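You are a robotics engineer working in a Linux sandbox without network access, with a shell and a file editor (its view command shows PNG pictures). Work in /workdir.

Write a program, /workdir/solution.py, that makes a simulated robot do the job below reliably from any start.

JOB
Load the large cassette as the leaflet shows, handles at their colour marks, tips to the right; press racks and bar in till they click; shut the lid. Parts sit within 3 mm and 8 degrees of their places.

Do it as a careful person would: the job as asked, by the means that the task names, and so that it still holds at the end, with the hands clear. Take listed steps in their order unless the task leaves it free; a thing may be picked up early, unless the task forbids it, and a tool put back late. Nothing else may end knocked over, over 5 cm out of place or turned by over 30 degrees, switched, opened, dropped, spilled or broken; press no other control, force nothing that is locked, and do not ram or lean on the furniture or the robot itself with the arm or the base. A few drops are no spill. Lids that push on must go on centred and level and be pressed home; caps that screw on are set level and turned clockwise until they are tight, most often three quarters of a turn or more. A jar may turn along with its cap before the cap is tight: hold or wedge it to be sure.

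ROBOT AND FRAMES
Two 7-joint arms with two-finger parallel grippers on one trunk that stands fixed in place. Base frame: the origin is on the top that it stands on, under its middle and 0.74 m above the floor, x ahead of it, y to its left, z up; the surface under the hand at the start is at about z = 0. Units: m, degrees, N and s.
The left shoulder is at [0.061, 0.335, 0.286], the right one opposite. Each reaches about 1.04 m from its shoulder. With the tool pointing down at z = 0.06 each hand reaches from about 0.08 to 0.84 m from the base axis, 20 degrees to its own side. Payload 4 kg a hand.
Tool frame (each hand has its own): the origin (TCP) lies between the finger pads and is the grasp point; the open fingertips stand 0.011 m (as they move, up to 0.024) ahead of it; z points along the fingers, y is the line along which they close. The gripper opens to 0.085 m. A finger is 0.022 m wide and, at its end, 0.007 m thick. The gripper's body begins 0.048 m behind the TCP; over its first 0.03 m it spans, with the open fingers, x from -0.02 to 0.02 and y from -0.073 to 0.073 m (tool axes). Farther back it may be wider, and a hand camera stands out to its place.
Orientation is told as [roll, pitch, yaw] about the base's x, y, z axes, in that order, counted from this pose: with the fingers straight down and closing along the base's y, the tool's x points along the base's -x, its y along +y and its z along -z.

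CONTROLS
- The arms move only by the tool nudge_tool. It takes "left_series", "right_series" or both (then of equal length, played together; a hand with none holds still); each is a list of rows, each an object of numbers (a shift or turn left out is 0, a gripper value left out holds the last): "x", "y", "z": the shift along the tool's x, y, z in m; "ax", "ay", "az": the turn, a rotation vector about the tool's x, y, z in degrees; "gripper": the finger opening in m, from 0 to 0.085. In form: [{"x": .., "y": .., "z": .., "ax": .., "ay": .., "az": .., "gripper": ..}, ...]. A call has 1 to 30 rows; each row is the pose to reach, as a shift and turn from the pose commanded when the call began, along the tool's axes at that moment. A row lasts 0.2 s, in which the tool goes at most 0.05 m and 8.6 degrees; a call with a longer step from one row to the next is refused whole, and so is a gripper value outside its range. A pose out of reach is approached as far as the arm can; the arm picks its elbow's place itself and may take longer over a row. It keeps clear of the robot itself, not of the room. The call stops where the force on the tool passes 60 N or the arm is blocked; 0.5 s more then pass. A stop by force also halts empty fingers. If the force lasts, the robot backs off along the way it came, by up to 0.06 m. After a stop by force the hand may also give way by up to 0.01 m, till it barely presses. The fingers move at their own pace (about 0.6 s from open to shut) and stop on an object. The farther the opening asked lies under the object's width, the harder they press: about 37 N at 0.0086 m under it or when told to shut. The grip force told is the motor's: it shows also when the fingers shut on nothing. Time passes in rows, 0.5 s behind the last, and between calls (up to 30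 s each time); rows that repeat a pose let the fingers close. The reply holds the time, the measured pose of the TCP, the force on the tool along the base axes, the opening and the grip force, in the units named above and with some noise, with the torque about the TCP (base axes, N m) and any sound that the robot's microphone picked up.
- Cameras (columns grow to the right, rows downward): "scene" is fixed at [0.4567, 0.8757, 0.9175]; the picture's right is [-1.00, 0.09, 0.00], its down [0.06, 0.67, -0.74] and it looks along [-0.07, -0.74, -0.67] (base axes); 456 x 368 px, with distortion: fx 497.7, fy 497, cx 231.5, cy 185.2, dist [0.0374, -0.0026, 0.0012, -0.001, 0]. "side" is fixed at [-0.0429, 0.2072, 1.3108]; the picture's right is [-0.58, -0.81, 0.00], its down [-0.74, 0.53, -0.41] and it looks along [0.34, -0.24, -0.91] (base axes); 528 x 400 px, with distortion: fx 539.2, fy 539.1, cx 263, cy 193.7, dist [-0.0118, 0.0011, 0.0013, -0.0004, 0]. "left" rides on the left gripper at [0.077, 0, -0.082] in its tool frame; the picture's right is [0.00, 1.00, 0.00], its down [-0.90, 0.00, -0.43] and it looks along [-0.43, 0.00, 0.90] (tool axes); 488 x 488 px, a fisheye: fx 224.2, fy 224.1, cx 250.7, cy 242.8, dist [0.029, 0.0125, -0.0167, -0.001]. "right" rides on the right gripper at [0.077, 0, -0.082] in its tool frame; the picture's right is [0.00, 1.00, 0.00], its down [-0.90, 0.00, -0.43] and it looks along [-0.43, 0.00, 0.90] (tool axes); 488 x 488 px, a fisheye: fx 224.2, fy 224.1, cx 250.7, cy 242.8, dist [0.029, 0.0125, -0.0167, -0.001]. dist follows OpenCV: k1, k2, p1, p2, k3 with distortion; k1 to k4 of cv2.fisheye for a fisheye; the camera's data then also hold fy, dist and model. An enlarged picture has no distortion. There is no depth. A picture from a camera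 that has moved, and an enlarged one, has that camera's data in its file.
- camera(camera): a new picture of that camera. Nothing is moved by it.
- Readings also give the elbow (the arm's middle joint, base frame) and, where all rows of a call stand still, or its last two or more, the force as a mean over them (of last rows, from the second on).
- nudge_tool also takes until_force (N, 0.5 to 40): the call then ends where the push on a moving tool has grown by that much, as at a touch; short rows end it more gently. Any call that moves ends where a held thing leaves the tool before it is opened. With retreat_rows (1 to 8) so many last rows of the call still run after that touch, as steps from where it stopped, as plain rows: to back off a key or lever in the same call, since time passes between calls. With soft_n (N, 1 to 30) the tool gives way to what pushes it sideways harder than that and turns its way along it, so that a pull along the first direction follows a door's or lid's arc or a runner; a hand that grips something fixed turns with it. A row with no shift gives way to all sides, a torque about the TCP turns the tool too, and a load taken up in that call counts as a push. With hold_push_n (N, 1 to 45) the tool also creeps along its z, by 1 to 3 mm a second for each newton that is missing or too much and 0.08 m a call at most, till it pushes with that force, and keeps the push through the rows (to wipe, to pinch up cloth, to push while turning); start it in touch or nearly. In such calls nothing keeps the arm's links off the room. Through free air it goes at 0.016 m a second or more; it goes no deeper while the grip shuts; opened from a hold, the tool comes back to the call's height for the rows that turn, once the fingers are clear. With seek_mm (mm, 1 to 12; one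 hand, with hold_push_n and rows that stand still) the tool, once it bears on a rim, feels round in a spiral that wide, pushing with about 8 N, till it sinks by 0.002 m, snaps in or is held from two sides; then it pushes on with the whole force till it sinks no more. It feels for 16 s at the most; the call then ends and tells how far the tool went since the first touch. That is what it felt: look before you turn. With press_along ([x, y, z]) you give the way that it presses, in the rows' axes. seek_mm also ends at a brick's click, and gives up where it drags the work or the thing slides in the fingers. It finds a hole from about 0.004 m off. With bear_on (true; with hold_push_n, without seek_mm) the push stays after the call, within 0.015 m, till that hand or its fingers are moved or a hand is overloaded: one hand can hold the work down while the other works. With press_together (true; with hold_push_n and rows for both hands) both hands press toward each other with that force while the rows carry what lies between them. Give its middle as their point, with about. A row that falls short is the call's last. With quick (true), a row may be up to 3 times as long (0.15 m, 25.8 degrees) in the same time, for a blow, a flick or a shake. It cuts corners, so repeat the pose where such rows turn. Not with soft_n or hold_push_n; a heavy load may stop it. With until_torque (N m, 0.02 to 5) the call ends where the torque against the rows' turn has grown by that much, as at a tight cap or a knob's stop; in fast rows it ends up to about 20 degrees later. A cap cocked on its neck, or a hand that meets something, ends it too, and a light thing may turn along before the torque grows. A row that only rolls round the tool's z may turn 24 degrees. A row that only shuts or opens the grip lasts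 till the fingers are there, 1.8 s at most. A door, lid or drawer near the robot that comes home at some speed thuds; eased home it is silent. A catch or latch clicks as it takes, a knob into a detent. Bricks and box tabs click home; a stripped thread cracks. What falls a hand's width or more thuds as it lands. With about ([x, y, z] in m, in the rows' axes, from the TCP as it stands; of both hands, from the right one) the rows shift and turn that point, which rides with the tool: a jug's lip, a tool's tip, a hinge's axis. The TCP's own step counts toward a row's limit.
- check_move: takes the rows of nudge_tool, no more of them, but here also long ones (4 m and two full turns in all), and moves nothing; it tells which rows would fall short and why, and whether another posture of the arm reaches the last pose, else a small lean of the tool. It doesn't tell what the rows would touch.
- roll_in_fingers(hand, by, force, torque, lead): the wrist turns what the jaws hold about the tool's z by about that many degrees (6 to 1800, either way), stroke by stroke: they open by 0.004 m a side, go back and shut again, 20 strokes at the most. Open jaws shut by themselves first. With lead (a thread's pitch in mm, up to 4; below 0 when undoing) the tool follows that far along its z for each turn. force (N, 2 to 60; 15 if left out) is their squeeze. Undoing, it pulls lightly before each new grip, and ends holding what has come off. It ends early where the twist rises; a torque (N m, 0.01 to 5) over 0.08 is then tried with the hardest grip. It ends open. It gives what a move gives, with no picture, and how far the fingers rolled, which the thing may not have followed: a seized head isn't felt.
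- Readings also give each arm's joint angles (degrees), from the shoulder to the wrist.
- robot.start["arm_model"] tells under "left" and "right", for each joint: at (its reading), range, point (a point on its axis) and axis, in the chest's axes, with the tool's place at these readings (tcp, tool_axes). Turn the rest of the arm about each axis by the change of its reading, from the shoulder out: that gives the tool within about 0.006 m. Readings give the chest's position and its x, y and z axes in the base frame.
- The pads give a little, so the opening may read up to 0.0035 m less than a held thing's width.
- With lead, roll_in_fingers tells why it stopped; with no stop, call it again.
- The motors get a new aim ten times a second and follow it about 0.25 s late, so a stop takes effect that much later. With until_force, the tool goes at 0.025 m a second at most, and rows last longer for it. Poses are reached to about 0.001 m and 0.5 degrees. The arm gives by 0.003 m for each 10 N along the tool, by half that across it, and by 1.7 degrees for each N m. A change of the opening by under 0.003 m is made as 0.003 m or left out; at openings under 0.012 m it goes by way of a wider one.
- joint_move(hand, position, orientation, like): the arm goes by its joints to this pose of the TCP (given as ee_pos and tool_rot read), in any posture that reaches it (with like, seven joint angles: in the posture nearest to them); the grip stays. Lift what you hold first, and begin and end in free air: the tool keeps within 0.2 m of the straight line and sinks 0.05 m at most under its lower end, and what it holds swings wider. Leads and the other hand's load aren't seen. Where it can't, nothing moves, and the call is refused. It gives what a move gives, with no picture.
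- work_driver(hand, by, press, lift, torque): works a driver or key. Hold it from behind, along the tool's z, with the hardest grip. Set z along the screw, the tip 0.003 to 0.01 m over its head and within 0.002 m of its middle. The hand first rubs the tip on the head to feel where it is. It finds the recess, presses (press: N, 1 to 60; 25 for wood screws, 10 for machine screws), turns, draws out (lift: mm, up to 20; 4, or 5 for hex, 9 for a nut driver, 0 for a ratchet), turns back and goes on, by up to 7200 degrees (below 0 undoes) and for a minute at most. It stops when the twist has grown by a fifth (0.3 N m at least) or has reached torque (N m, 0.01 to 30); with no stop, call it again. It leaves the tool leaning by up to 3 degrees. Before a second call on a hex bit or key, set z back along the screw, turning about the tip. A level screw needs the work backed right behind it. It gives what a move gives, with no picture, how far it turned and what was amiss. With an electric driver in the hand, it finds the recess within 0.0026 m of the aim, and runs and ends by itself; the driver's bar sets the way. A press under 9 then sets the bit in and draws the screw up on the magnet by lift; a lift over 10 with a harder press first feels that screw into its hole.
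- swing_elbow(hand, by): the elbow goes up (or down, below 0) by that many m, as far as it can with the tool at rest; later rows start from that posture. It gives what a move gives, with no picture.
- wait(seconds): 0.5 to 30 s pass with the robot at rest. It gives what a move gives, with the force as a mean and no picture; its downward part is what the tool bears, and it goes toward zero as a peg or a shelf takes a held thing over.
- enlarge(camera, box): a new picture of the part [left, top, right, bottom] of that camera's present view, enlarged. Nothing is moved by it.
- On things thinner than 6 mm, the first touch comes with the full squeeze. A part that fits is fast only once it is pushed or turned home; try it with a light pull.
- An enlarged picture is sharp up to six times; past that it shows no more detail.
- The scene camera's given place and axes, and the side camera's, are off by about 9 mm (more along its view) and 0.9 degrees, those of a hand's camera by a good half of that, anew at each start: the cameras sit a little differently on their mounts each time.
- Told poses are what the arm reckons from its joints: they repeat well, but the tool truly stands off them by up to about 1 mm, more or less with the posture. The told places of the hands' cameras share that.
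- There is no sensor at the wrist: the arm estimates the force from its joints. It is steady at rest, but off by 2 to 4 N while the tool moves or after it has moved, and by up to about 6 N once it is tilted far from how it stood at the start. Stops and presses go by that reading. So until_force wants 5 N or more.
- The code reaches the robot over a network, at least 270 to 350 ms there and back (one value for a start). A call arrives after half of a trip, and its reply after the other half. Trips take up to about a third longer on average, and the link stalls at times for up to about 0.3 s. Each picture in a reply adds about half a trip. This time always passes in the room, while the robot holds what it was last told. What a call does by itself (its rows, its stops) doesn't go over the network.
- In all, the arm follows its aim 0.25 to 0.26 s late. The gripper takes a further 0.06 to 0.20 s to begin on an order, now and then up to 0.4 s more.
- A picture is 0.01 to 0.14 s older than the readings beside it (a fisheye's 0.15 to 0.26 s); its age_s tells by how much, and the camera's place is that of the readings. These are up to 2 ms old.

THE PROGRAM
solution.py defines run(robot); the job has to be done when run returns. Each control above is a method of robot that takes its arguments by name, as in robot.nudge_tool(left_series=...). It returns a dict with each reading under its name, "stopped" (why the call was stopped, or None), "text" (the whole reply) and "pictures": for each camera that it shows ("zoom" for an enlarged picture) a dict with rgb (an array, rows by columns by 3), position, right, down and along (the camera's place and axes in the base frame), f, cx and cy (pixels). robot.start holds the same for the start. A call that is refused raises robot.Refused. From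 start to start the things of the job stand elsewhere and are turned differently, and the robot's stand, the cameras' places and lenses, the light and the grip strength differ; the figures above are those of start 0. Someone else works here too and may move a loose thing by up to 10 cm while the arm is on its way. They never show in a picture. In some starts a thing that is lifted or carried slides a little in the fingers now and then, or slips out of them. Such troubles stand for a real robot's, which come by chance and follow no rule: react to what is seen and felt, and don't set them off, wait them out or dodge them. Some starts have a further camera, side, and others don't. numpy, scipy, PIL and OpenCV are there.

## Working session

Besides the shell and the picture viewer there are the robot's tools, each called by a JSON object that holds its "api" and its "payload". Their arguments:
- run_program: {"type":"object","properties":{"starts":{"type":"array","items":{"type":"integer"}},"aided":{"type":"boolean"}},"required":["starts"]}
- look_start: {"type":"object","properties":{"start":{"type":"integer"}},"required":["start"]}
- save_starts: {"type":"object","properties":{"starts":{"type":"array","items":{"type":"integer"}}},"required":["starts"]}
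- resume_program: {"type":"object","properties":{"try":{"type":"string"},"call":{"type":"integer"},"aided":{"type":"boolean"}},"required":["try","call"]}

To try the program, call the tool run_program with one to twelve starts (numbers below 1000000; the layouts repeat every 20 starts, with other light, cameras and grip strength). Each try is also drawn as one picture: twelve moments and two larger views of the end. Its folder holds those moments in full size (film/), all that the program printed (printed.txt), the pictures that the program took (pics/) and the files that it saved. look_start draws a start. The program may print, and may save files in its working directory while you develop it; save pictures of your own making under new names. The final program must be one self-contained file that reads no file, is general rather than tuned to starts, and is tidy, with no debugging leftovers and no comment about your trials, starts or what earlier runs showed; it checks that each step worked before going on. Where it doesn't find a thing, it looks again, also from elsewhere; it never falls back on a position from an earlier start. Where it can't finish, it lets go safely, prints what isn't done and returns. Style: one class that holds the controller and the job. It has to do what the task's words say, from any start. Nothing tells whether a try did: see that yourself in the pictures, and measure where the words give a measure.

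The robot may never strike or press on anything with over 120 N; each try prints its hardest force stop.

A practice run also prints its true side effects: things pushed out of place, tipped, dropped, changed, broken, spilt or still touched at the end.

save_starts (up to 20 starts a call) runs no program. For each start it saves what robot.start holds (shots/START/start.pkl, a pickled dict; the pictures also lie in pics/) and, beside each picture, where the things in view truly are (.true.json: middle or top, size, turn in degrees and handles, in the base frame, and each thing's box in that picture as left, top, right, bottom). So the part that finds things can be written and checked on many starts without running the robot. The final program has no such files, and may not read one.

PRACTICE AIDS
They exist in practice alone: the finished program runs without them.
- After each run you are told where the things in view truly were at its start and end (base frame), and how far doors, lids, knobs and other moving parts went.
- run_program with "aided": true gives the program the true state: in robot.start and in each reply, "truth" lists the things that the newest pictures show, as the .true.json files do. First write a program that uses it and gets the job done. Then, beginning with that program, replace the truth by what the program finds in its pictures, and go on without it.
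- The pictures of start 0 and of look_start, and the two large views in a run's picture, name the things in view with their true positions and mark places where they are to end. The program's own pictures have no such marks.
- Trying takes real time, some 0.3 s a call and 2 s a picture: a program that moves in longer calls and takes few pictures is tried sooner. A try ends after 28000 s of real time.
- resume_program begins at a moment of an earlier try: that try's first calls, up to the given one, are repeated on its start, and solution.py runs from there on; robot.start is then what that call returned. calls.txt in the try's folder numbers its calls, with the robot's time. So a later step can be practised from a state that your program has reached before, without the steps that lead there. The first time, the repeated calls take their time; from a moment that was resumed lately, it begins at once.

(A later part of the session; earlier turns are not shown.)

```bash
cd /workdir; mkdir -p v; cat > show_truth.py <<'E'
import json,glob
for s in range(20):
    T={}
    for f in glob.glob(f'shots/{s}/pics/*.true.json'):
        for t in json.load(open(f))['things']:
            T[(t['name'],tuple(t['centre']))]=t
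    print('--',s,[f.split('_')[-1][:-4] for f in glob.glob(f'shots/{s}/pics/*.png')])
    for k in sorted(T):
        t=T[k]
        if 'size' in t: print('   ',t['name'],t['centre'],t['size'],t['yaw'],t['tilt'])
        else: print('   ',t['name'],t['centre'],t.get('handles'),t.get('axis'),t.get('pivot'),t.get('now'),t.get('shut_open'))
E
python3 show_truth.py
```

```text
-- 0 ['scene', 'left', 'right', 'side']
    black spatula [0.34, 0.045, 0.019] [0.161, 0.01, 0.01] -66.0 11
    blue mirror [0.37, 0.057, 0.019] [0.163, 0.018, 0.01] -66.0 12
    green plugger [0.397, 0.074, 0.019] [0.154, 0.012, 0.01] -66.0 11
    instrument rest [0.347, 0.067, 0.01] [0.13, 0.196, 0.02] -66.0 0
    large cassette lid [0.314, -0.049, 0.125] [[0.311, -0.012, 0.214]] [-1.0, -0.07, 0.0] [0.316, -0.084, 0.037] 112.0 [0.0, 112.0]
    large steel cassette [0.323, -0.176, 0.018] [0.204, 0.18, 0.035] 4.0 0
    leaflet [0.622, 0.156, 0.133] [0.42, 0.193, 0.265] -79.0 0
    mouth prop [0.35, -0.7, 0.129] [0.034, 0.026, 0.018] 110.0 0
    notched rack [0.3, -0.308, 0.009] [0.012, 0.156, 0.018] -90.0 0
    notched rack [0.408, -0.374, 0.006] [0.012, 0.156, 0.018] -90.0 90
    orange holding bar [0.285, -0.437, 0.005] [0.014, 0.172, 0.01] -87.0 0
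    purple burnisher [0.309, 0.035, 0.019] [0.154, 0.012, 0.01] -66.0 11
    red scaler [0.28, 0.022, 0.019] [0.154, 0.012, 0.01] -66.0 11
    red waste tray [0.28, 0.31, 0.014] [0.12, 0.12, 0.028] -90.0 0
    ultraviolet cabinet door [0.433, -0.774, 0.237] [[0.396, -0.886, 0.237]] [0.0, 0.0, -1.0] [0.43, -0.627, 0.132] 0.0 [0.0, 110.0]
    yellow probe [0.427, 0.087, 0.019] [0.154, 0.012, 0.01] -66.0 11
-- 1 ['scene', 'left', 'right', 'side']
    black spatula [0.224, 0.116, 0.019] [0.161, 0.01, 0.01] -110.0 11
    blue mirror [0.254, 0.104, 0.019] [0.163, 0.018, 0.01] -110.0 12
    green plugger [0.285, 0.097, 0.019] [0.154, 0.012, 0.01] -110.0 11
    instrument rest [0.244, 0.127, 0.01] [0.13, 0.196, 0.02] -110.0 0
    large cassette lid [0.547, -0.158, 0.125] [[0.584, -0.158, 0.214]] [0.0, 1.0, 0.0] [0.512, -0.158, 0.037] 112.0 [0.0, 112.0]
    large steel cassette [0.42, -0.157, 0.018] [0.204, 0.18, 0.035] -90.0 0
    leaflet [0.554, 0.175, 0.133] [0.42, 0.193, 0.265] -87.0 0
    mouth prop [0.35, -0.65, 0.129] [0.034, 0.026, 0.018] 110.0 0
    notched rack [0.147, -0.297, 0.006] [0.012, 0.156, 0.018] -179.0 90
    notched rack [0.181, -0.106, 0.006] [0.012, 0.156, 0.018] 154.0 90
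    orange holding bar [0.371, -0.361, 0.005] [0.014, 0.172, 0.01] -147.0 0
    purple burnisher [0.195, 0.13, 0.019] [0.154, 0.012, 0.01] -110.0 11
    red scaler [0.165, 0.141, 0.019] [0.154, 0.012, 0.01] -110.0 11
    red waste tray [0.28, 0.36, 0.014] [0.12, 0.12, 0.028] -90.0 0
    ultraviolet cabinet door [0.433, -0.724, 0.237] [[0.396, -0.836, 0.237]] [0.0, 0.0, -1.0] [0.43, -0.577, 0.132] 0.0 [0.0, 110.0]
    yellow probe [0.315, 0.086, 0.019] [0.154, 0.012, 0.01] -110.0 11
-- 2 ['scene', 'left', 'right', 'side']
    black spatula [0.235, 0.199, 0.019] [0.161, 0.01, 0.01] -105.0 11
    blue mirror [0.265, 0.19, 0.019] [0.163, 0.018, 0.01] -105.0 12
    green plugger [0.297, 0.186, 0.019] [0.154, 0.012, 0.01] -105.0 11
    instrument rest [0.254, 0.212, 0.01] [0.13, 0.196, 0.02] -105.0 0
    large cassette lid [0.229, 0.063, 0.125] [[0.229, 0.1, 0.214]] [-1.0, 0.0, 0.0] [0.229, 0.027, 0.037] 112.0 [0.0, 112.0]
    large steel cassette [0.229, -0.065, 0.018] [0.204, 0.18, 0.035] 0.0 0
    leaflet [0.52, 0.223, 0.133] [0.42, 0.193, 0.265] -99.0 0
    notched rack [0.302, -0.363, 0.006] [0.012, 0.156, 0.018] -89.0 90
    notched rack [0.353, -0.215, 0.009] [0.012, 0.156, 0.018] -104.0 0
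    orange holding bar [0.262, -0.298, 0.005] [0.014, 0.172, 0.01] -70.0 0
    purple burnisher [0.204, 0.21, 0.019] [0.154, 0.012, 0.01] -105.0 11
    red scaler [0.173, 0.218, 0.019] [0.154, 0.012, 0.01] -105.0 11
    red waste tray [0.23, 0.41, 0.014] [0.12, 0.12, 0.028] -90.0 0
    yellow probe [0.328, 0.178, 0.019] [0.154, 0.012, 0.01] -105.0 11
-- 3 ['scene', 'left', 'right', 'side']
    black spatula [0.329, -0.216, 0.019] [0.161, 0.01, 0.01] -92.0 11
    blue mirror [0.361, -0.218, 0.019] [0.163, 0.018, 0.01] -92.0 12
    green plugger [0.393, -0.215, 0.019] [0.154, 0.012, 0.01] -92.0 11
    green trap lid [0.29, 0.25, 0.107] [0.088, 0.088, 0.043] -90.0 0
    instrument rest [0.345, -0.199, 0.01] [0.13, 0.196, 0.02] -92.0 0
    large cassette lid [0.359, -0.291, 0.125] [[0.363, -0.255, 0.214]] [-0.99, 0.1, 0.0] [0.355, -0.326, 0.037] 112.0 [0.0, 112.0]
    large steel cassette [0.346, -0.418, 0.018] [0.204, 0.18, 0.035] -6.0 0
    leaflet [0.608, -0.194, 0.133] [0.42, 0.193, 0.265] -96.0 0
    mouth prop [0.35, -0.95, 0.129] [0.034, 0.026, 0.018] 110.0 0
    notched rack [0.157, -0.648, 0.006] [0.012, 0.156, 0.018] 100.0 90
    notched rack [0.265, -0.582, 0.009] [0.012, 0.156, 0.018] -101.0 0
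    orange holding bar [0.452, -0.609, 0.005] [0.014, 0.172, 0.01] 142.0 0
    purple burnisher [0.298, -0.211, 0.019] [0.154, 0.012, 0.01] -92.0 11
    red scaler [0.266, -0.21, 0.019] [0.154, 0.012, 0.01] -92.0 11
    red waste tray [0.28, 0.06, 0.014] [0.12, 0.12, 0.028] -90.0 0
    yellow probe [0.425, -0.216, 0.019] [0.154, 0.012, 0.01] -92.0 11
-- 4 ['scene', 'left', 'right', 'side']
    black spatula [0.319, -0.344, 0.019] [0.161, 0.01, 0.01] -91.0 11
    blue mirror [0.351, -0.346, 0.019] [0.163, 0.018, 0.01] -91.0 12
    green plugger [0.383, -0.341, 0.019] [0.154, 0.012, 0.01] -91.0 11
    green trap lid [0.24, 0.1, 0.107] [0.088, 0.088, 0.043] -90.0 0
    large cassette lid [0.248, -0.438, 0.125] [[0.245, -0.402, 0.214]] [-1.0, -0.08, 0.0] [0.251, -0.473, 0.037] 112.0 [0.0, 112.0]
    large steel cassette [0.259, -0.565, 0.018] [0.204, 0.18, 0.035] 5.0 0
    leaflet [0.574, 0.22, 0.133] [0.42, 0.193, 0.265] -90.0 0
    leaflet [0.587, -0.261, 0.133] [0.42, 0.193, 0.265] -85.0 0
    notched rack [0.061, -0.702, 0.006] [0.012, 0.156, 0.018] 152.0 90
    notched rack [0.213, -0.705, 0.009] [0.012, 0.156, 0.018] -92.0 0
    orange holding bar [0.339, -0.796, 0.005] [0.014, 0.172, 0.01] -102.0 0
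    purple burnisher [0.287, -0.34, 0.019] [0.154, 0.012, 0.01] -91.0 11
    red scaler [0.255, -0.34, 0.019] [0.154, 0.012, 0.01] -91.0 11
    red waste tray [0.23, -0.09, 0.014] [0.12, 0.12, 0.028] -90.0 0
    suction trap [0.24, 0.1, 0.049] [0.17, 0.14, 0.098] -90.0 0
    yellow probe [0.415, -0.342, 0.019] [0.154, 0.012, 0.01] -91.0 11
-- 5 ['scene', 'left', 'right', 'side']
    black spatula [0.392, 0.125, 0.019] [0.161, 0.01, 0.01] -87.0 11
    blue mirror [0.424, 0.125, 0.019] [0.163, 0.018, 0.01] -87.0 12
    green plugger [0.455, 0.132, 0.019] [0.154, 0.012, 0.01] -87.0 11
    instrument rest [0.406, 0.143, 0.01] [0.13, 0.196, 0.02] -87.0 0
    large cassette lid [0.47, -0.084, 0.125] [[0.506, -0.083, 0.214]] [-0.03, 1.0, 0.0] [0.434, -0.085, 0.037] 112.0 [0.0, 112.0]
    large steel cassette [0.342, -0.088, 0.018] [0.204, 0.18, 0.035] -88.0 0
    leaflet [0.647, 0.176, 0.133] [0.42, 0.193, 0.265] -88.0 0
    notched rack [0.389, -0.26, 0.006] [0.012, 0.156, 0.018] 95.0 90
    notched rack [0.473, -0.346, 0.006] [0.012, 0.156, 0.018] -91.0 90
    orange holding bar [0.211, -0.323, 0.005] [0.014, 0.172, 0.01] -100.0 0
    purple burnisher [0.36, 0.126, 0.019] [0.154, 0.012, 0.01] -87.0 11
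    red scaler [0.328, 0.125, 0.019] [0.154, 0.012, 0.01] -87.0 11
    red waste tray [0.28, 0.36, 0.014] [0.12, 0.12, 0.028] -90.0 0
    yellow probe [0.487, 0.133, 0.019] [0.154, 0.012, 0.01] -87.0 11
-- 6 ['scene', 'left', 'right', 'side']
    black spatula [0.23, 0.015, 0.019] [0.161, 0.01, 0.01] -92.0 11
    blue mirror [0.261, 0.013, 0.019] [0.163, 0.018, 0.01] -92.0 12
    green plugger [0.294, 0.016, 0.019] [0.154, 0.012, 0.01] -92.0 11
    instrument rest [0.245, 0.032, 0.01] [0.13, 0.196, 0.02] -92.0 0
    large cassette lid [0.373, -0.324, 0.125] [[0.379, -0.36, 0.214]] [0.98, 0.18, 0.0] [0.366, -0.289, 0.037] 112.0 [0.0, 112.0]
    large steel cassette [0.349, -0.199, 0.018] [0.204, 0.18, 0.035] -170.0 0
    leaflet [0.651, 0.093, 0.133] [0.42, 0.193, 0.265] -94.0 0
    mouth prop [0.35, -0.75, 0.129] [0.034, 0.026, 0.018] 110.0 0
    notched rack [0.281, -0.367, 0.009] [0.012, 0.156, 0.018] -116.0 0
    notched rack [0.283, -0.532, 0.006] [0.012, 0.156, 0.018] 112.0 90
    orange holding bar [0.182, -0.444, 0.005] [0.014, 0.172, 0.01] 82.0 0
    purple burnisher [0.198, 0.02, 0.019] [0.154, 0.012, 0.01] -92.0 11
    red scaler [0.166, 0.021, 0.019] [0.154, 0.012, 0.01] -92.0 11
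    ultraviolet cabinet door [0.433, -0.824, 0.237] [[0.396, -0.936, 0.237]] [0.0, 0.0, -1.0] [0.43, -0.677, 0.132] 0.0 [0.0, 110.0]
    yellow probe [0.326, 0.015, 0.019] [0.154, 0.012, 0.01] -92.0 11
-- 7 ['scene', 'left', 'right', 'side']
    black spatula [0.217, 0.153, 0.019] [0.161, 0.01, 0.01] -125.0 11
    blue mirror [0.243, 0.134, 0.019] [0.163, 0.018, 0.01] -125.0 12
    green plugger [0.272, 0.12, 0.019] [0.154, 0.012, 0.01] -125.0 11
    green trap lid [0.29, 0.55, 0.107] [0.088, 0.088, 0.043] -90.0 0
    instrument rest [0.24, 0.159, 0.01] [0.13, 0.196, 0.02] -125.0 0
    large cassette lid [0.281, -0.006, 0.125] [[0.283, 0.031, 0.214]] [-1.0, 0.07, 0.0] [0.278, -0.041, 0.037] 112.0 [0.0, 112.0]
    large steel cassette [0.272, -0.133, 0.018] [0.204, 0.18, 0.035] -4.0 0
    leaflet [0.604, 0.201, 0.133] [0.42, 0.193, 0.265] -85.0 0
    notched rack [0.214, -0.259, 0.009] [0.012, 0.156, 0.018] -96.0 0
    notched rack [0.391, -0.289, 0.009] [0.012, 0.156, 0.018] -96.0 0
    orange holding bar [0.439, -0.353, 0.005] [0.014, 0.172, 0.01] 102.0 0
    purple burnisher [0.193, 0.175, 0.019] [0.154, 0.012, 0.01] -125.0 11
    red scaler [0.167, 0.193, 0.019] [0.154, 0.012, 0.01] -125.0 11
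    red waste tray [0.28, 0.36, 0.014] [0.12, 0.12, 0.028] -90.0 0
    yellow probe [0.298, 0.101, 0.019] [0.154, 0.012, 0.01] -125.0 11
-- 8 ['scene', 'left', 'right', 'side']
    black spatula [0.223, 0.084, 0.019] [0.161, 0.01, 0.01] -86.0 11
    blue mirror [0.255, 0.086, 0.019] [0.163, 0.018, 0.01] -86.0 12
    green plugger [0.286, 0.093, 0.019] [0.154, 0.012, 0.01] -86.0 11
    instrument rest [0.236, 0.103, 0.01] [0.13, 0.196, 0.02] -86.0 0
    large cassette lid [0.17, 0.007, 0.125] [[0.166, 0.043, 0.214]] [-0.99, -0.11, 0.0] [0.174, -0.029, 0.037] 112.0 [0.0, 112.0]
    large steel cassette [0.185, -0.12, 0.018] [0.204, 0.18, 0.035] 6.0 0
    leaflet [0.611, 0.194, 0.133] [0.42, 0.193, 0.265] -104.0 0
    notched rack [0.306, -0.251, 0.009] [0.012, 0.156, 0.018] -84.0 0
    notched rack [0.368, -0.092, 0.006] [0.012, 0.156, 0.018] 143.0 90
    orange holding bar [0.275, -0.332, 0.005] [0.014, 0.172, 0.01] -105.0 0
    purple burnisher [0.19, 0.085, 0.019] [0.154, 0.012, 0.01] -86.0 11
    red scaler [0.159, 0.083, 0.019] [0.154, 0.012, 0.01] -86.0 11
    red waste tray [0.28, 0.36, 0.014] [0.12, 0.12, 0.028] -90.0 0
    yellow probe [0.318, 0.095, 0.019] [0.154, 0.012, 0.01] -86.0 11
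-- 9 ['scene', 'left', 'right', 'side']
    black spatula [0.317, -0.038, 0.019] [0.161, 0.01, 0.01] -106.0 11
    blue mirror [0.347, -0.047, 0.019] [0.163, 0.018, 0.01] -106.0 12
    green plugger [0.379, -0.052, 0.019] [0.154, 0.012, 0.01] -106.0 11
    instrument rest [0.336, -0.025, 0.01] [0.13, 0.196, 0.02] -106.0 0
    large cassette lid [0.469, -0.447, 0.125] [[0.478, -0.483, 0.214]] [0.97, 0.24, 0.0] [0.46, -0.413, 0.037] 112.0 [0.0, 112.0]
    large steel cassette [0.438, -0.324, 0.018] [0.204, 0.18, 0.035] -166.0 0
    leaflet [0.598, 0.031, 0.133] [0.42, 0.193, 0.265] -92.0 0
    mouth prop [0.35, -0.85, 0.129] [0.034, 0.026, 0.018] 110.0 0
    notched rack [0.155, -0.563, 0.006] [0.012, 0.156, 0.018] -165.0 90
    notched rack [0.184, -0.384, 0.006] [0.012, 0.156, 0.018] -151.0 90
    orange holding bar [0.386, -0.561, 0.005] [0.014, 0.172, 0.01] 118.0 0
    purple burnisher [0.287, -0.025, 0.019] [0.154, 0.012, 0.01] -106.0 11
    red scaler [0.256, -0.016, 0.019] [0.154, 0.012, 0.01] -106.0 11
    red waste tray [0.28, 0.16, 0.014] [0.12, 0.12, 0.028] -90.0 0
    ultraviolet cabinet door [0.433, -0.924, 0.237] [[0.396, -1.036, 0.237]] [0.0, 0.0, -1.0] [0.43, -0.777, 0.132] 0.0 [0.0, 110.0]
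    yellow probe [0.41, -0.061, 0.019] [0.154, 0.012, 0.01] -106.0 11
-- 10 ['scene', 'left', 'right', 'side']
    black spatula [0.303, 0.173, 0.019] [0.161, 0.01, 0.01] -76.0 11
    blue mirror [0.334, 0.18, 0.019] [0.163, 0.018, 0.01] -76.0 12
    green plugger [0.364, 0.192, 0.019] [0.154, 0.012, 0.01] -76.0 11
    green trap lid [0.29, 0.6, 0.107] [0.088, 0.088, 0.043] -90.0 0
    instrument rest [0.314, 0.194, 0.01] [0.13, 0.196, 0.02] -76.0 0
    large cassette lid [0.29, -0.077, 0.125] [[0.253, -0.076, 0.214]] [-0.04, -1.0, 0.0] [0.325, -0.079, 0.037] 112.0 [0.0, 112.0]
    large steel cassette [0.417, -0.083, 0.018] [0.204, 0.18, 0.035] 88.0 0
    leaflet [0.66, 0.257, 0.133] [0.42, 0.193, 0.265] -90.0 0
    notched rack [0.201, -0.212, 0.006] [0.012, 0.156, 0.018] -97.0 90
    notched rack [0.37, -0.284, 0.009] [0.012, 0.156, 0.018] -95.0 0
    orange holding bar [0.44, -0.348, 0.005] [0.014, 0.172, 0.01] 91.0 0
    purple burnisher [0.271, 0.169, 0.019] [0.154, 0.012, 0.01] -76.0 11
    red scaler [0.24, 0.161, 0.019] [0.154, 0.012, 0.01] -76.0 11
    red waste tray [0.28, 0.41, 0.014] [0.12, 0.12, 0.028] -90.0 0
    yellow probe [0.395, 0.2, 0.019] [0.154, 0.012, 0.01] -76.0 11
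-- 11 ['scene', 'left', 'right', 'side']
    black spatula [0.259, 0.111, 0.019] [0.161, 0.01, 0.01] -94.0 11
    blue mirror [0.291, 0.108, 0.019] [0.163, 0.018, 0.01] -94.0 12
    green plugger [0.324, 0.11, 0.019] [0.154, 0.012, 0.01] -94.0 11
    instrument rest [0.276, 0.127, 0.01] [0.13, 0.196, 0.02] -94.0 0
    large cassette lid [0.249, -0.224, 0.125] [[0.246, -0.261, 0.214]] [1.0, -0.06, 0.0] [0.251, -0.189, 0.037] 112.0 [0.0, 112.0]
    large steel cassette [0.256, -0.097, 0.018] [0.204, 0.18, 0.035] 177.0 0
    leaflet [0.608, 0.157, 0.133] [0.42, 0.193, 0.265] -75.0 0
    mouth prop [0.35, -0.65, 0.129] [0.034, 0.026, 0.018] 110.0 0
    notched rack [0.344, -0.274, 0.006] [0.012, 0.156, 0.018] 84.0 90
    notched rack [0.421, -0.108, 0.006] [0.012, 0.156, 0.018] 4.0 90
    orange holding bar [0.205, -0.35, 0.005] [0.014, 0.172, 0.01] -114.0 0
    purple burnisher [0.228, 0.116, 0.019] [0.154, 0.012, 0.01] -94.0 11
    red scaler [0.196, 0.119, 0.019] [0.154, 0.012, 0.01] -94.0 11
    red waste tray [0.28, 0.36, 0.014] [0.12, 0.12, 0.028] -90.0 0
    ultraviolet cabinet door [0.433, -0.724, 0.237] [[0.396, -0.836, 0.237]] [0.0, 0.0, -1.0] [0.43, -0.577, 0.132] 0.0 [0.0, 110.0]
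    yellow probe [0.355, 0.108, 0.019] [0.154, 0.012, 0.01] -94.0 11
-- 12 ['scene', 'left', 'right', 'side']
    black spatula [0.294, 0.119, 0.019] [0.161, 0.01, 0.01] -70.0 11
    blue mirror [0.325, 0.129, 0.019] [0.163, 0.018, 0.01] -70.0 12
    green plugger [0.353, 0.144, 0.019] [0.154, 0.012, 0.01] -70.0 11
    instrument rest [0.303, 0.141, 0.01] [0.13, 0.196, 0.02] -70.0 0
    large cassette lid [0.251, 0.016, 0.125] [[0.247, 0.052, 0.214]] [-0.99, -0.13, 0.0] [0.256, -0.019, 0.037] 112.0 [0.0, 112.0]
    large steel cassette [0.269, -0.11, 0.018] [0.204, 0.18, 0.035] 8.0 0
    leaflet [0.646, 0.12, 0.133] [0.42, 0.193, 0.265] -95.0 0
    notched rack [0.335, -0.33, 0.006] [0.012, 0.156, 0.018] 121.0 90
    notched rack [0.37, -0.243, 0.009] [0.012, 0.156, 0.018] -86.0 0
    orange holding bar [0.292, -0.432, 0.005] [0.014, 0.172, 0.01] -68.0 0
    purple burnisher [0.263, 0.112, 0.019] [0.154, 0.012, 0.01] -70.0 11
    red scaler [0.233, 0.101, 0.019] [0.154, 0.012, 0.01] -70.0 11
    red waste tray [0.28, 0.36, 0.014] [0.12, 0.12, 0.028] -90.0 0
    yellow probe [0.384, 0.155, 0.019] [0.154, 0.012, 0.01] -70.0 11
-- 13 ['scene', 'left', 'right', 'side']
    black spatula [0.339, 0.14, 0.019] [0.161, 0.01, 0.01] -64.0 11
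    blue mirror [0.368, 0.153, 0.019] [0.163, 0.018, 0.01] -64.0 12
    green plugger [0.395, 0.172, 0.019] [0.154, 0.012, 0.01] -64.0 11
    green trap lid [0.29, 0.55, 0.107] [0.088, 0.088, 0.043] -90.0 0
    instrument rest [0.345, 0.162, 0.01] [0.13, 0.196, 0.02] -64.0 0
    large cassette lid [0.332, 0.013, 0.125] [[0.324, 0.049, 0.214]] [-0.97, -0.23, 0.0] [0.34, -0.022, 0.037] 112.0 [0.0, 112.0]
    large steel cassette [0.361, -0.111, 0.018] [0.204, 0.18, 0.035] 13.0 0
    leaflet [0.611, 0.208, 0.133] [0.42, 0.193, 0.265] -95.0 0
    notched rack [0.307, -0.297, 0.009] [0.012, 0.156, 0.018] -91.0 0
    notched rack [0.364, -0.259, 0.009] [0.012, 0.156, 0.018] -84.0 0
    orange holding bar [0.222, -0.38, 0.005] [0.014, 0.172, 0.01] -64.0 0
    purple burnisher [0.309, 0.129, 0.019] [0.154, 0.012, 0.01] -64.0 11
    red scaler [0.28, 0.115, 0.019] [0.154, 0.012, 0.01] -64.0 11
    red waste tray [0.28, 0.36, 0.014] [0.12, 0.12, 0.028] -90.0 0
    yellow probe [0.424, 0.186, 0.019] [0.154, 0.012, 0.01] -64.0 11
-- 14 ['scene', 'left', 'right', 'side']
    black spatula [0.257, 0.179, 0.019] [0.161, 0.01, 0.01] -73.0 11
    blue mirror [0.288, 0.188, 0.019] [0.163, 0.018, 0.01] -73.0 12
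    green plugger [0.318, 0.201, 0.019] [0.154, 0.012, 0.01] -73.0 11
    green trap lid [0.24, 0.6, 0.107] [0.088, 0.088, 0.043] -90.0 0
    instrument rest [0.267, 0.201, 0.01] [0.13, 0.196, 0.02] -73.0 0
    large cassette lid [0.331, -0.047, 0.125] [[0.367, -0.047, 0.214]] [0.0, 1.0, 0.0] [0.295, -0.047, 0.037] 112.0 [0.0, 112.0]
    large steel cassette [0.203, -0.046, 0.018] [0.204, 0.18, 0.035] -90.0 0
    leaflet [0.554, 0.197, 0.133] [0.42, 0.193, 0.265] -78.0 0
    leaflet [0.573, 0.72, 0.133] [0.42, 0.193, 0.265] -90.0 0
    notched rack [0.221, -0.333, 0.006] [0.012, 0.156, 0.018] 96.0 90
    notched rack [0.273, -0.226, 0.006] [0.012, 0.156, 0.018] 118.0 90
    orange holding bar [0.446, -0.258, 0.005] [0.014, 0.172, 0.01] 172.0 0
    purple burnisher [0.226, 0.174, 0.019] [0.154, 0.012, 0.01] -73.0 11
    red scaler [0.195, 0.164, 0.019] [0.154, 0.012, 0.01] -73.0 11
    red waste tray [0.23, 0.41, 0.014] [0.12, 0.12, 0.028] -90.0 0
    yellow probe [0.348, 0.21, 0.019] [0.154, 0.012, 0.01] -73.0 11
-- 15 ['scene', 'left', 'right', 'side']
    black spatula [0.282, 0.13, 0.019] [0.161, 0.01, 0.01] -73.0 11
    blue mirror [0.313, 0.138, 0.019] [0.163, 0.018, 0.01] -73.0 12
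    green plugger [0.342, 0.152, 0.019] [0.154, 0.012, 0.01] -73.0 11
    green trap lid [0.29, 0.55, 0.107] [0.088, 0.088, 0.043] -90.0 0
    instrument rest [0.292, 0.151, 0.01] [0.13, 0.196, 0.02] -73.0 0
    large cassette lid [0.466, -0.088, 0.125] [[0.502, -0.08, 0.214]] [-0.23, 0.97, 0.0] [0.431, -0.096, 0.037] 112.0 [0.0, 112.0]
    large steel cassette [0.342, -0.117, 0.018] [0.204, 0.18, 0.035] -77.0 0
    leaflet [0.593, 0.179, 0.133] [0.42, 0.193, 0.265] -87.0 0
    notched rack [0.111, -0.13, 0.006] [0.012, 0.156, 0.018] 20.0 90
    notched rack [0.423, -0.378, 0.006] [0.012, 0.156, 0.018] 94.0 90
    orange holding bar [0.256, -0.309, 0.005] [0.014, 0.172, 0.01] 82.0 0
    purple burnisher [0.25, 0.124, 0.019] [0.154, 0.012, 0.01] -73.0 11
    red scaler [0.22, 0.115, 0.019] [0.154, 0.012, 0.01] -73.0 11
    red waste tray [0.28, 0.36, 0.014] [0.12, 0.12, 0.028] -90.0 0
    suction trap [0.29, 0.55, 0.049] [0.17, 0.14, 0.098] -90.0 0
    yellow probe [0.373, 0.161, 0.019] [0.154, 0.012, 0.01] -73.0 11
-- 16 ['scene', 'left', 'right', 'side']
    black spatula [0.267, 0.153, 0.019] [0.161, 0.01, 0.01] -86.0 11
    blue mirror [0.299, 0.155, 0.019] [0.163, 0.018, 0.01] -86.0 12
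    green plugger [0.331, 0.161, 0.019] [0.154, 0.012, 0.01] -86.0 11
    green trap lid [0.29, 0.55, 0.107] [0.088, 0.088, 0.043] -90.0 0
    instrument rest [0.281, 0.172, 0.01] [0.13, 0.196, 0.02] -86.0 0
    large cassette lid [0.482, -0.096, 0.125] [[0.518, -0.097, 0.214]] [0.02, 1.0, 0.0] [0.446, -0.095, 0.037] 112.0 [0.0, 112.0]
    large steel cassette [0.354, -0.093, 0.018] [0.204, 0.18, 0.035] -91.0 0
    leaflet [0.67, 0.163, 0.133] [0.42, 0.193, 0.265] -90.0 0
    notched rack [0.299, -0.223, 0.006] [0.012, 0.156, 0.018] -92.0 90
    notched rack [0.3, -0.329, 0.009] [0.012, 0.156, 0.018] -71.0 0
    orange holding bar [0.143, -0.15, 0.005] [0.014, 0.172, 0.01] -149.0 0
    purple burnisher [0.235, 0.155, 0.019] [0.154, 0.012, 0.01] -86.0 11
    red scaler [0.203, 0.152, 0.019] [0.154, 0.012, 0.01] -86.0 11
    red waste tray [0.28, 0.36, 0.014] [0.12, 0.12, 0.028] -90.0 0
    suction trap [0.29, 0.55, 0.049] [0.17, 0.14, 0.098] -90.0 0
    yellow probe [0.362, 0.164, 0.019] [0.154, 0.012, 0.01] -86.0 11
-- 17 ['scene', 'left', 'right', 'side']
    black spatula [0.281, 0.13, 0.019] [0.161, 0.01, 0.01] -73.0 11
    blue mirror [0.312, 0.138, 0.019] [0.163, 0.018, 0.01] -73.0 12
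    green plugger [0.341, 0.152, 0.019] [0.154, 0.012, 0.01] -73.0 11
    instrument rest [0.291, 0.151, 0.01] [0.13, 0.196, 0.02] -73.0 0
    large cassette lid [0.392, -0.29, 0.125] [[0.369, -0.319, 0.214]] [0.79, -0.62, 0.0] [0.414, -0.262, 0.037] 112.0 [0.0, 112.0]
    large steel cassette [0.471, -0.19, 0.018] [0.204, 0.18, 0.035] 142.0 0
    leaflet [0.597, 0.205, 0.133] [0.42, 0.193, 0.265] -96.0 0
    notched rack [0.201, -0.243, 0.006] [0.012, 0.156, 0.018] 3.0 90
    notched rack [0.279, -0.431, 0.006] [0.012, 0.156, 0.018] 99.0 90
    orange holding bar [0.433, -0.359, 0.005] [0.014, 0.172, 0.01] 93.0 0
    purple burnisher [0.249, 0.124, 0.019] [0.154, 0.012, 0.01] -73.0 11
    red scaler [0.219, 0.115, 0.019] [0.154, 0.012, 0.01] -73.0 11
    red waste tray [0.28, 0.36, 0.014] [0.12, 0.12, 0.028] -90.0 0
    yellow probe [0.372, 0.161, 0.019] [0.154, 0.012, 0.01] -73.0 11
-- 18 ['scene', 'left', 'right', 'side']
    black spatula [0.329, 0.125, 0.019] [0.161, 0.01, 0.01] -55.0 11
    blue mirror [0.356, 0.142, 0.019] [0.163, 0.018, 0.01] -55.0 12
    green plugger [0.38, 0.164, 0.019] [0.154, 0.012, 0.01] -55.0 11
    green trap lid [0.29, 0.55, 0.107] [0.088, 0.088, 0.043] -90.0 0
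    instrument rest [0.332, 0.148, 0.01] [0.13, 0.196, 0.02] -55.0 0
    large cassette lid [0.51, -0.107, 0.125] [[0.546, -0.104, 0.214]] [-0.1, 1.0, 0.0] [0.475, -0.111, 0.037] 112.0 [0.0, 112.0]
    large steel cassette [0.383, -0.12, 0.018] [0.204, 0.18, 0.035] -84.0 0
    leaflet [0.644, 0.122, 0.133] [0.42, 0.193, 0.265] -97.0 0
    notched rack [0.155, -0.04, 0.006] [0.012, 0.156, 0.018] 4.0 90
    notched rack [0.354, -0.262, 0.009] [0.012, 0.156, 0.018] -89.0 0
    orange holding bar [0.312, -0.341, 0.005] [0.014, 0.172, 0.01] -71.0 0
    purple burnisher [0.301, 0.109, 0.019] [0.154, 0.012, 0.01] -55.0 11
    red scaler [0.275, 0.091, 0.019] [0.154, 0.012, 0.01] -55.0 11
    red waste tray [0.28, 0.36, 0.014] [0.12, 0.12, 0.028] -90.0 0
    suction trap [0.29, 0.55, 0.049] [0.17, 0.14, 0.098] -90.0 0
    yellow probe [0.406, 0.183, 0.019] [0.154, 0.012, 0.01] -55.0 11
-- 19 ['scene', 'left', 'right', 'side']
    black spatula [0.185, -0.066, 0.019] [0.161, 0.01, 0.01] -70.0 11
    blue mirror [0.216, -0.056, 0.019] [0.163, 0.018, 0.01] -70.0 12
    green plugger [0.244, -0.041, 0.019] [0.154, 0.012, 0.01] -70.0 11
    instrument rest [0.194, -0.044, 0.01] [0.13, 0.196, 0.02] -70.0 0
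    large cassette lid [0.45, -0.307, 0.125] [[0.487, -0.306, 0.214]] [-0.03, 1.0, 0.0] [0.415, -0.308, 0.037] 112.0 [0.0, 112.0]
    large steel cassette [0.323, -0.311, 0.018] [0.204, 0.18, 0.035] -88.0 0
    leaflet [0.613, -0.085, 0.133] [0.42, 0.193, 0.265] -85.0 0
    mouth prop [0.35, -0.85, 0.129] [0.034, 0.026, 0.018] 110.0 0
    notched rack [0.152, -0.583, 0.006] [0.012, 0.156, 0.018] -77.0 90
    notched rack [0.383, -0.514, 0.006] [0.012, 0.156, 0.018] 67.0 90
    orange holding bar [0.172, -0.485, 0.005] [0.014, 0.172, 0.01] -113.0 0
    purple burnisher [0.154, -0.073, 0.019] [0.154, 0.012, 0.01] -70.0 11
    red scaler [0.124, -0.084, 0.019] [0.154, 0.012, 0.01] -70.0 11
    red waste tray [0.28, 0.16, 0.014] [0.12, 0.12, 0.028] -90.0 0
    yellow probe [0.274, -0.03, 0.019] [0.154, 0.012, 0.01] -70.0 11
```

```bash
cd /workdir; cat > mont.py <<'E'
import sys,cv2,numpy as np
def mont(files,out,cols=3,scale=1.0):
    ims=[cv2.imread(f) if isinstance(f,str) else f for f in files]
    ims=[cv2.resize(i,None,fx=scale,fy=scale,interpolation=cv2.INTER_CUBIC if scale>1 else cv2.INTER_AREA) for i in ims if i is not None]
    h=max(i.shape[0] for i in ims);w=max(i.shape[1] for i in ims)
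    rows=(len(ims)+cols-1)//cols
    M=np.zeros((rows*h,cols*w,3),np.uint8)
    for k,i in enumerate(ims):
        r,c=divmod(k,cols);M[r*h:r*h+i.shape[0],c*w:c*w+i.shape[1]]=i
    cv2.imwrite(out,M)
if __name__=='__main__':
    mont(sys.argv[4:],sys.argv[1],int(sys.argv[2]),float(sys.argv[3]))
E
python3 mont.py v/a.png 4 1 $(for s in 0 1 2 3 4 5 6 7 8 9 10 11; do echo shots/$s/pics/000_scene.png; done)
```

```text
(no output)
```

View /workdir/v/a.png

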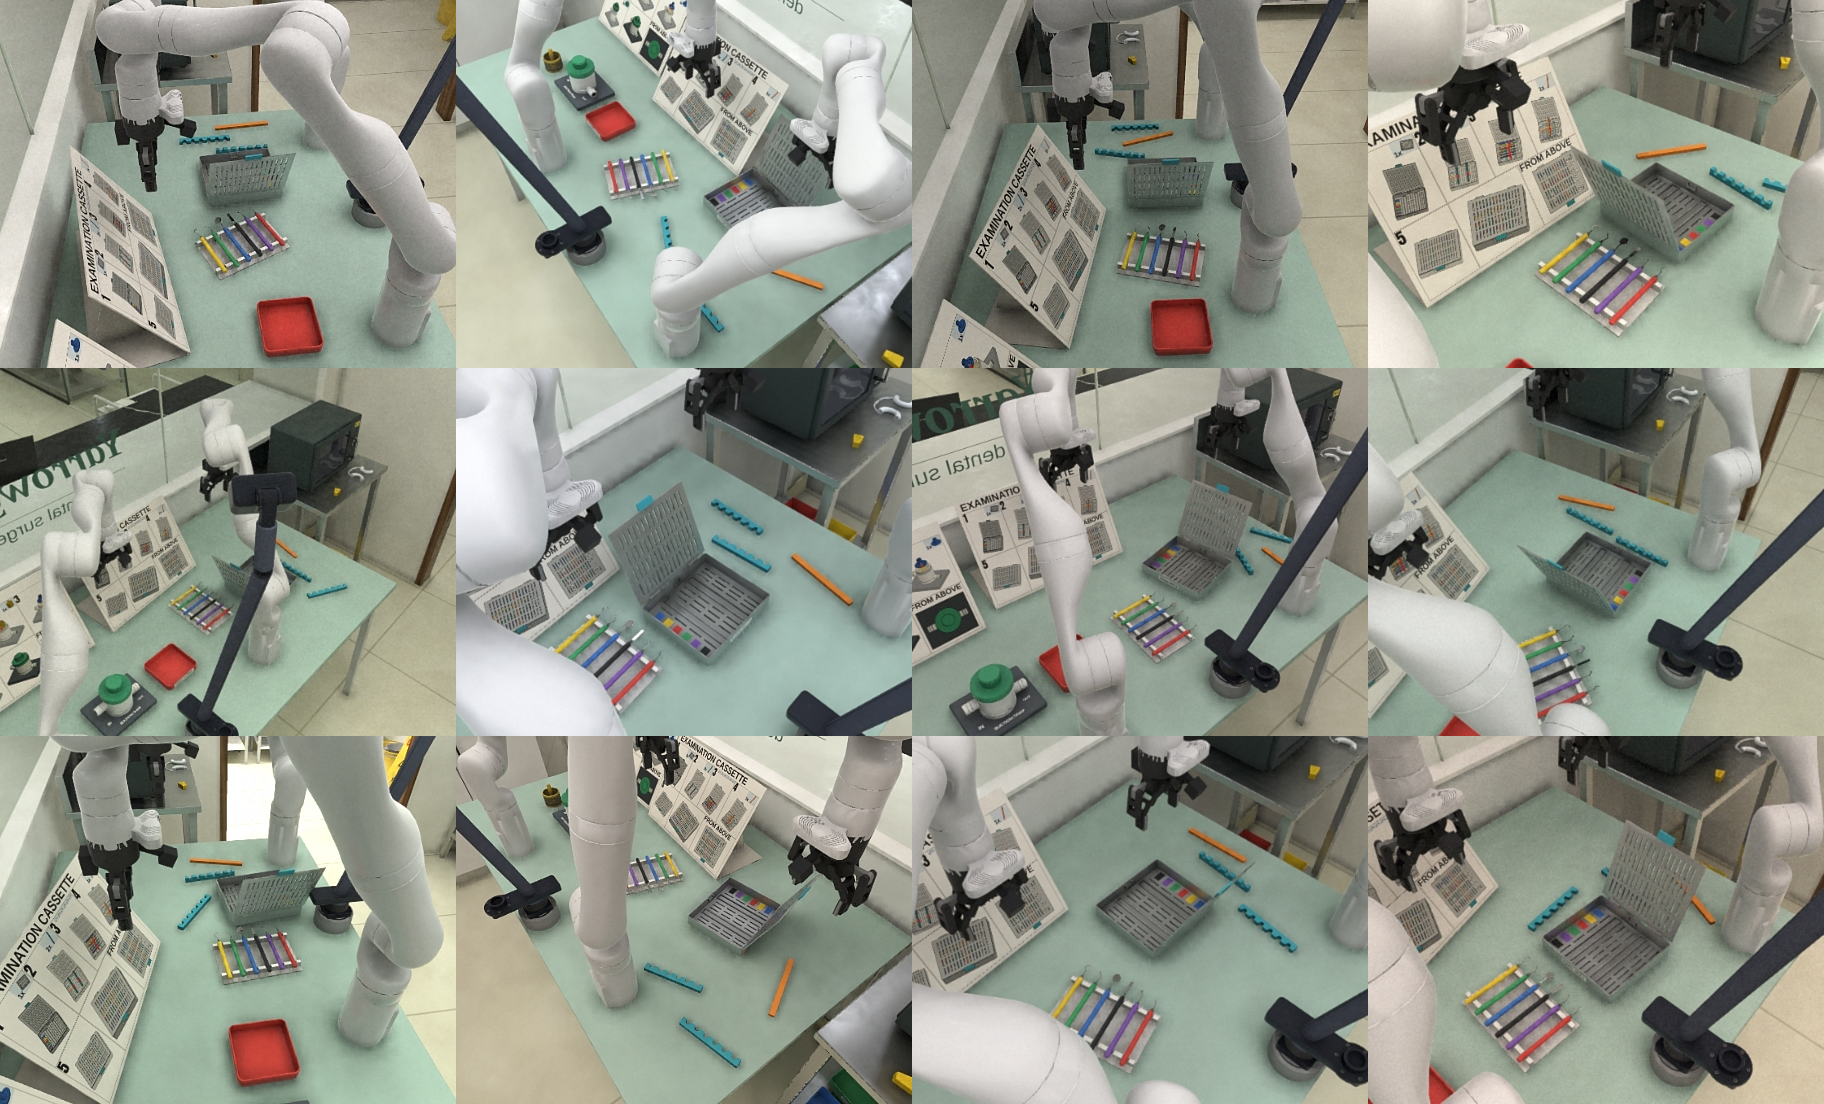

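```bash
cd /workdir; cat > solution.py <<'E'
import numpy as np, cv2, pickle
from scipy.spatial.transform import Rotation as Rot
R0=np.diag([-1.,1,-1])
def rot_of(rpy): return Rot.from_euler('xyz',rpy,degrees=True).as_matrix()@R0
class C:
    def __init__(s,robot):
        s.r=robot; s.last=robot.start; s.n=0
        s.cmd={h:(np.array(robot.start[h+'_ee_pos']),rot_of(robot.start[h+'_tool_rot'])) for h in('left','right')}
    def move(s,h,p,R,g=None,step=0.04,**kw):
        p0,Ra=s.cmd[h]; p=np.array(p,float)
        d=Ra.T@(p-p0); rv=Rot.from_matrix(Ra.T@R).as_rotvec(degrees=True)
        n=int(max(1,np.ceil(np.linalg.norm(d)/step),np.ceil(np.linalg.norm(rv)/8)))
        rows=[dict(zip(('x','y','z','ax','ay','az'),map(float,np.r_[d,rv]*(i+1)/n))) for i in range(n)]
        if g is not None:
            for r in rows:r['gripper']=g
        s.last=s.r.nudge_tool(**{h+'_series':rows},**kw); s.cmd[h]=(p,R)
        print(s.last['text'], list(s.last.get('pictures',{})))
    def save(s,name,rep):
        pickle.dump(rep,open(name+'.pkl','wb'))
def run(robot):
    c=C(robot)
    r=robot.enlarge(camera='left',box=[150,170,330,300]); c.save('z1',r); print(r['text'])
    c.move('left',[0.42,0.12,0.30],rot_of([0,-30,0]))
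    r=robot.camera(camera='left'); c.save('a',r); print(r['text'])
    for b in ([100,100,250,250],[250,100,400,250],[100,200,250,350],[250,200,400,350]):
        r=robot.enlarge(camera='left',box=b)
    c.move('left',[0.42,0.06,0.16],rot_of([0,0,0]))
    r=robot.camera(camera='left'); c.save('b',r)
    r=robot.enlarge(camera='left',box=[130,20,370,260]); c.save('z2',r)
    c.move('left',[0.42,0.25,0.30],rot_of([0,0,0]))
    c.move('right',[0.40,-0.2,0.26],rot_of([0,0,0]))
    c.move('right',[0.40,-0.2,0.16],rot_of([0,0,0]))
    r=robot.camera(camera='right'); c.save('c',r)
    r=robot.enlarge(camera='right',box=[130,20,370,260]); c.save('z3',r)
    c.move('right',[0.40,-0.36,0.12],rot_of([0,0,0]))
    r=robot.enlarge(camera='right',box=[130,20,370,260]); c.save('z4',r)
E
```

```text
(no output)
```

{"api": "run_program", "payload": {"starts": [0], "aided": true}}

```text
start 0: the program ran to its end; ended at 17 s after 17 calls; force stops 0; side effects: none; picture: runs/002_start0/film.png
truly, at the start (base frame, m): large steel cassette middle [0.323, -0.176, 0.018], turned 4.0 degrees; blue mirror middle [0.37, 0.057, 0.019], turned -66.0 degrees; yellow probe middle [0.427, 0.087, 0.019], turned -66.0 degrees; red scaler middle [0.28, 0.022, 0.019], turned -66.0 degrees; green plugger middle [0.397, 0.074, 0.019], turned -66.0 degrees; purple burnisher middle [0.309, 0.035, 0.019], turned -66.0 degrees; black spatula middle [0.34, 0.045, 0.019], turned -66.0 degrees; notched rack middle [0.3, -0.308, 0.009], turned -90.0 degrees; notched rack middle [0.408, -0.374, 0.006], turned -90.0 degrees; orange holding bar middle [0.285, -0.437, 0.005], turned -87.0 degrees; leaflet middle [0.622, 0.156, 0.133], turned -79.0 degrees; large cassette lid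 middle [0.314, -0.049, 0.125], turned to 112.0 degrees (shut 0.0, open 112.0); instrument rest middle [0.347, 0.067, 0.01], turned -66.0 degrees; mouth prop middle [0.35, -0.7, 0.129], turned 110.0 degrees; red waste tray middle [0.28, 0.31, 0.014], turned -90.0 degrees; ultraviolet cabinet door middle [0.433, -0.774, 0.237], turned to 0.0 degrees (shut 0.0, open 110.0)
truly, at the end (base frame, m): large steel cassette middle [0.323, -0.176, 0.018], turned 4.0 degrees; blue mirror middle [0.37, 0.057, 0.019], turned -66.0 degrees; yellow probe middle [0.427, 0.087, 0.019], turned -66.0 degrees; red scaler middle [0.28, 0.022, 0.019], turned -66.0 degrees; green plugger middle [0.397, 0.074, 0.019], turned -66.0 degrees; purple burnisher middle [0.309, 0.035, 0.019], turned -66.0 degrees; black spatula middle [0.34, 0.045, 0.019], turned -66.0 degrees; notched rack middle [0.3, -0.308, 0.009], turned -90.0 degrees; notched rack middle [0.408, -0.374, 0.006], turned -90.0 degrees; orange holding bar middle [0.285, -0.437, 0.005], turned -87.0 degrees; leaflet middle [0.622, 0.156, 0.133], turned -79.0 degrees; large cassette lid middle [0.314, -0.048, 0.125], turned to 112.0 degrees (shut 0.0, open 112.0); red waste tray middle [0.28, 0.31, 0.014], turned -90.0 degrees; green trap lid middle [0.29, 0.5, 0.107], turned -90.0 degrees; mouth prop middle [0.35, -0.7, 0.129], turned 110.0 degrees; instrument rest middle [0.347, 0.067, 0.01], turned -66.0 degrees
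truly, parts that move: large cassette lid turns from 0 (shut) to 112 (open) degrees: 112 at the start, 110.7 to 112 on the way, 112 at the end; ultraviolet cabinet door turns from 0 (shut) to 110 (open) degrees: 0 at the start, 0 to 0 on the way, 0 at the end
0.256, -0.2149, 0.6401]
left joints allow a turn about the tool's z of: [70.0, -340.0]
chest position: [-0.0001, -0.0, 0.2858]
chest axes: [[1.0, 0.0001, 0.0], [-0.0001, 1.0, 0.0], [0.0, 0.0, 1.0]] []
time_s: 11.4
left_ee_pos: [0.4199, 0.2496, 0.3002]
left_tool_rot: [0.0, -0.2, -0.1]
left_ft_force: [1.2, 0.2, 0.5]
left_wrist_torque: [-0.13, 0.09, 0.0]
left_grip_width: 0.0852
left_grip_force: 0.2
left_joint angles: [-19.0, 12.4, -38.4, 96.8, 8.0, 73.4, 159.0]
left_elbow: [0.14, 0.3649, 0.6981]
right_ee_pos: [0.3988, -0.2009, 0.2601]
right_tool_rot: [-0.1, -0.2, 0.0]
right_ft_force: [-1.0, 1.7, -1.4]
right_wrist_torque: [-0.19, -0.16, -0.07]
right_grip_width: 0.0852
right_grip_force: 0.2
right_joint angles: [79.9, 24.6, 82.7, 105.7, -25.6, 72.5, -169.9]
right_elbow: [0.102, -0.154, 0.6658]
right joints allow a turn about the tool's z of: [50.0, -360.0]
chest position: [-0.0001, -0.0, 0.2858]
chest axes: [[1.0, 0.0, 0.0], [0.0, 1.0, 0.0], [0.0, 0.0, 1.0]] []
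time_s: 13.1
left_ee_pos: [0.42, 0.2496, 0.3002]
left_tool_rot: [0.0, -0.3, -0.1]
left_ft_force: [1.2, 0.3, 0.3]
left_wrist_torque: [-0.14, 0.1, -0.01]
left_grip_width: 0.0852
left_grip_force: 0.1
left_joint angles: [-19.0, 12.4, -38.4, 96.8, 8.0, 73.3, 159.0]
left_elbow: [0.1391, 0.3639, 0.6981]
right_ee_pos: [0.3992, -0.2009, 0.1596]
right_tool_rot: [0.0, -0.1, 0.0]
right_ft_force: [0.9, 0.1, 0.5]
right_wrist_torque: [0.1, 0.13, 0.22]
right_grip_width: 0.0852
right_grip_force: 0.0
right_joint angles: [72.5, 36.5, 77.9, 116.4, -41.2, 61.9, -155.1]
right_elbow: [0.1469, -0.0898, 0.62]
right joints allow a turn about the tool's z of: [50.0, -360.0]
chest position: [-0.0001, -0.0, 0.2858]
chest axes: [[1.0, 0.0, 0.0], [0.0, 1.0, 0.0], [0.0, 0.0, 1.0]] []
time_s: 16.0
left_ee_pos: [0.42, 0.2494, 0.3001]
left_tool_rot: [0.0, -0.3, -0.1]
left_ft_force: [1.2, 0.2, 0.3]
left_wrist_torque: [-0.14, 0.1, 0.0]
left_grip_width: 0.0852
left_grip_force: 0.1
left_joint angles: [-19.0, 12.4, -38.4, 96.8, 8.0, 73.3, 159.0]
left_elbow: [0.1391, 0.3639, 0.6981]
right_ee_pos: [0.4, -0.3603, 0.12]
right_tool_rot: [0.0, -0.1, 0.0]
right_ft_force: [0.8, 1.3, -1.4]
right_wrist_torque: [-0.35, 0.24, 0.08]
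right_grip_width: 0.0852
right_grip_force: 0.0
right_joint angles: [43.1, 35.4, 70.1, 123.3, -43.6, 52.2, -126.8]
right_elbow: [0.2481, -0.1669, 0.625]
right joints allow a turn about the tool's z of: [70.0, -360.0]
chest position: [-0.0001, -0.0, 0.2858]
chest axes: [[1.0, -0.0001, 0.0], [0.0001, 1.0, 0.0], [0.0, 0.0, 1.0]] []
```

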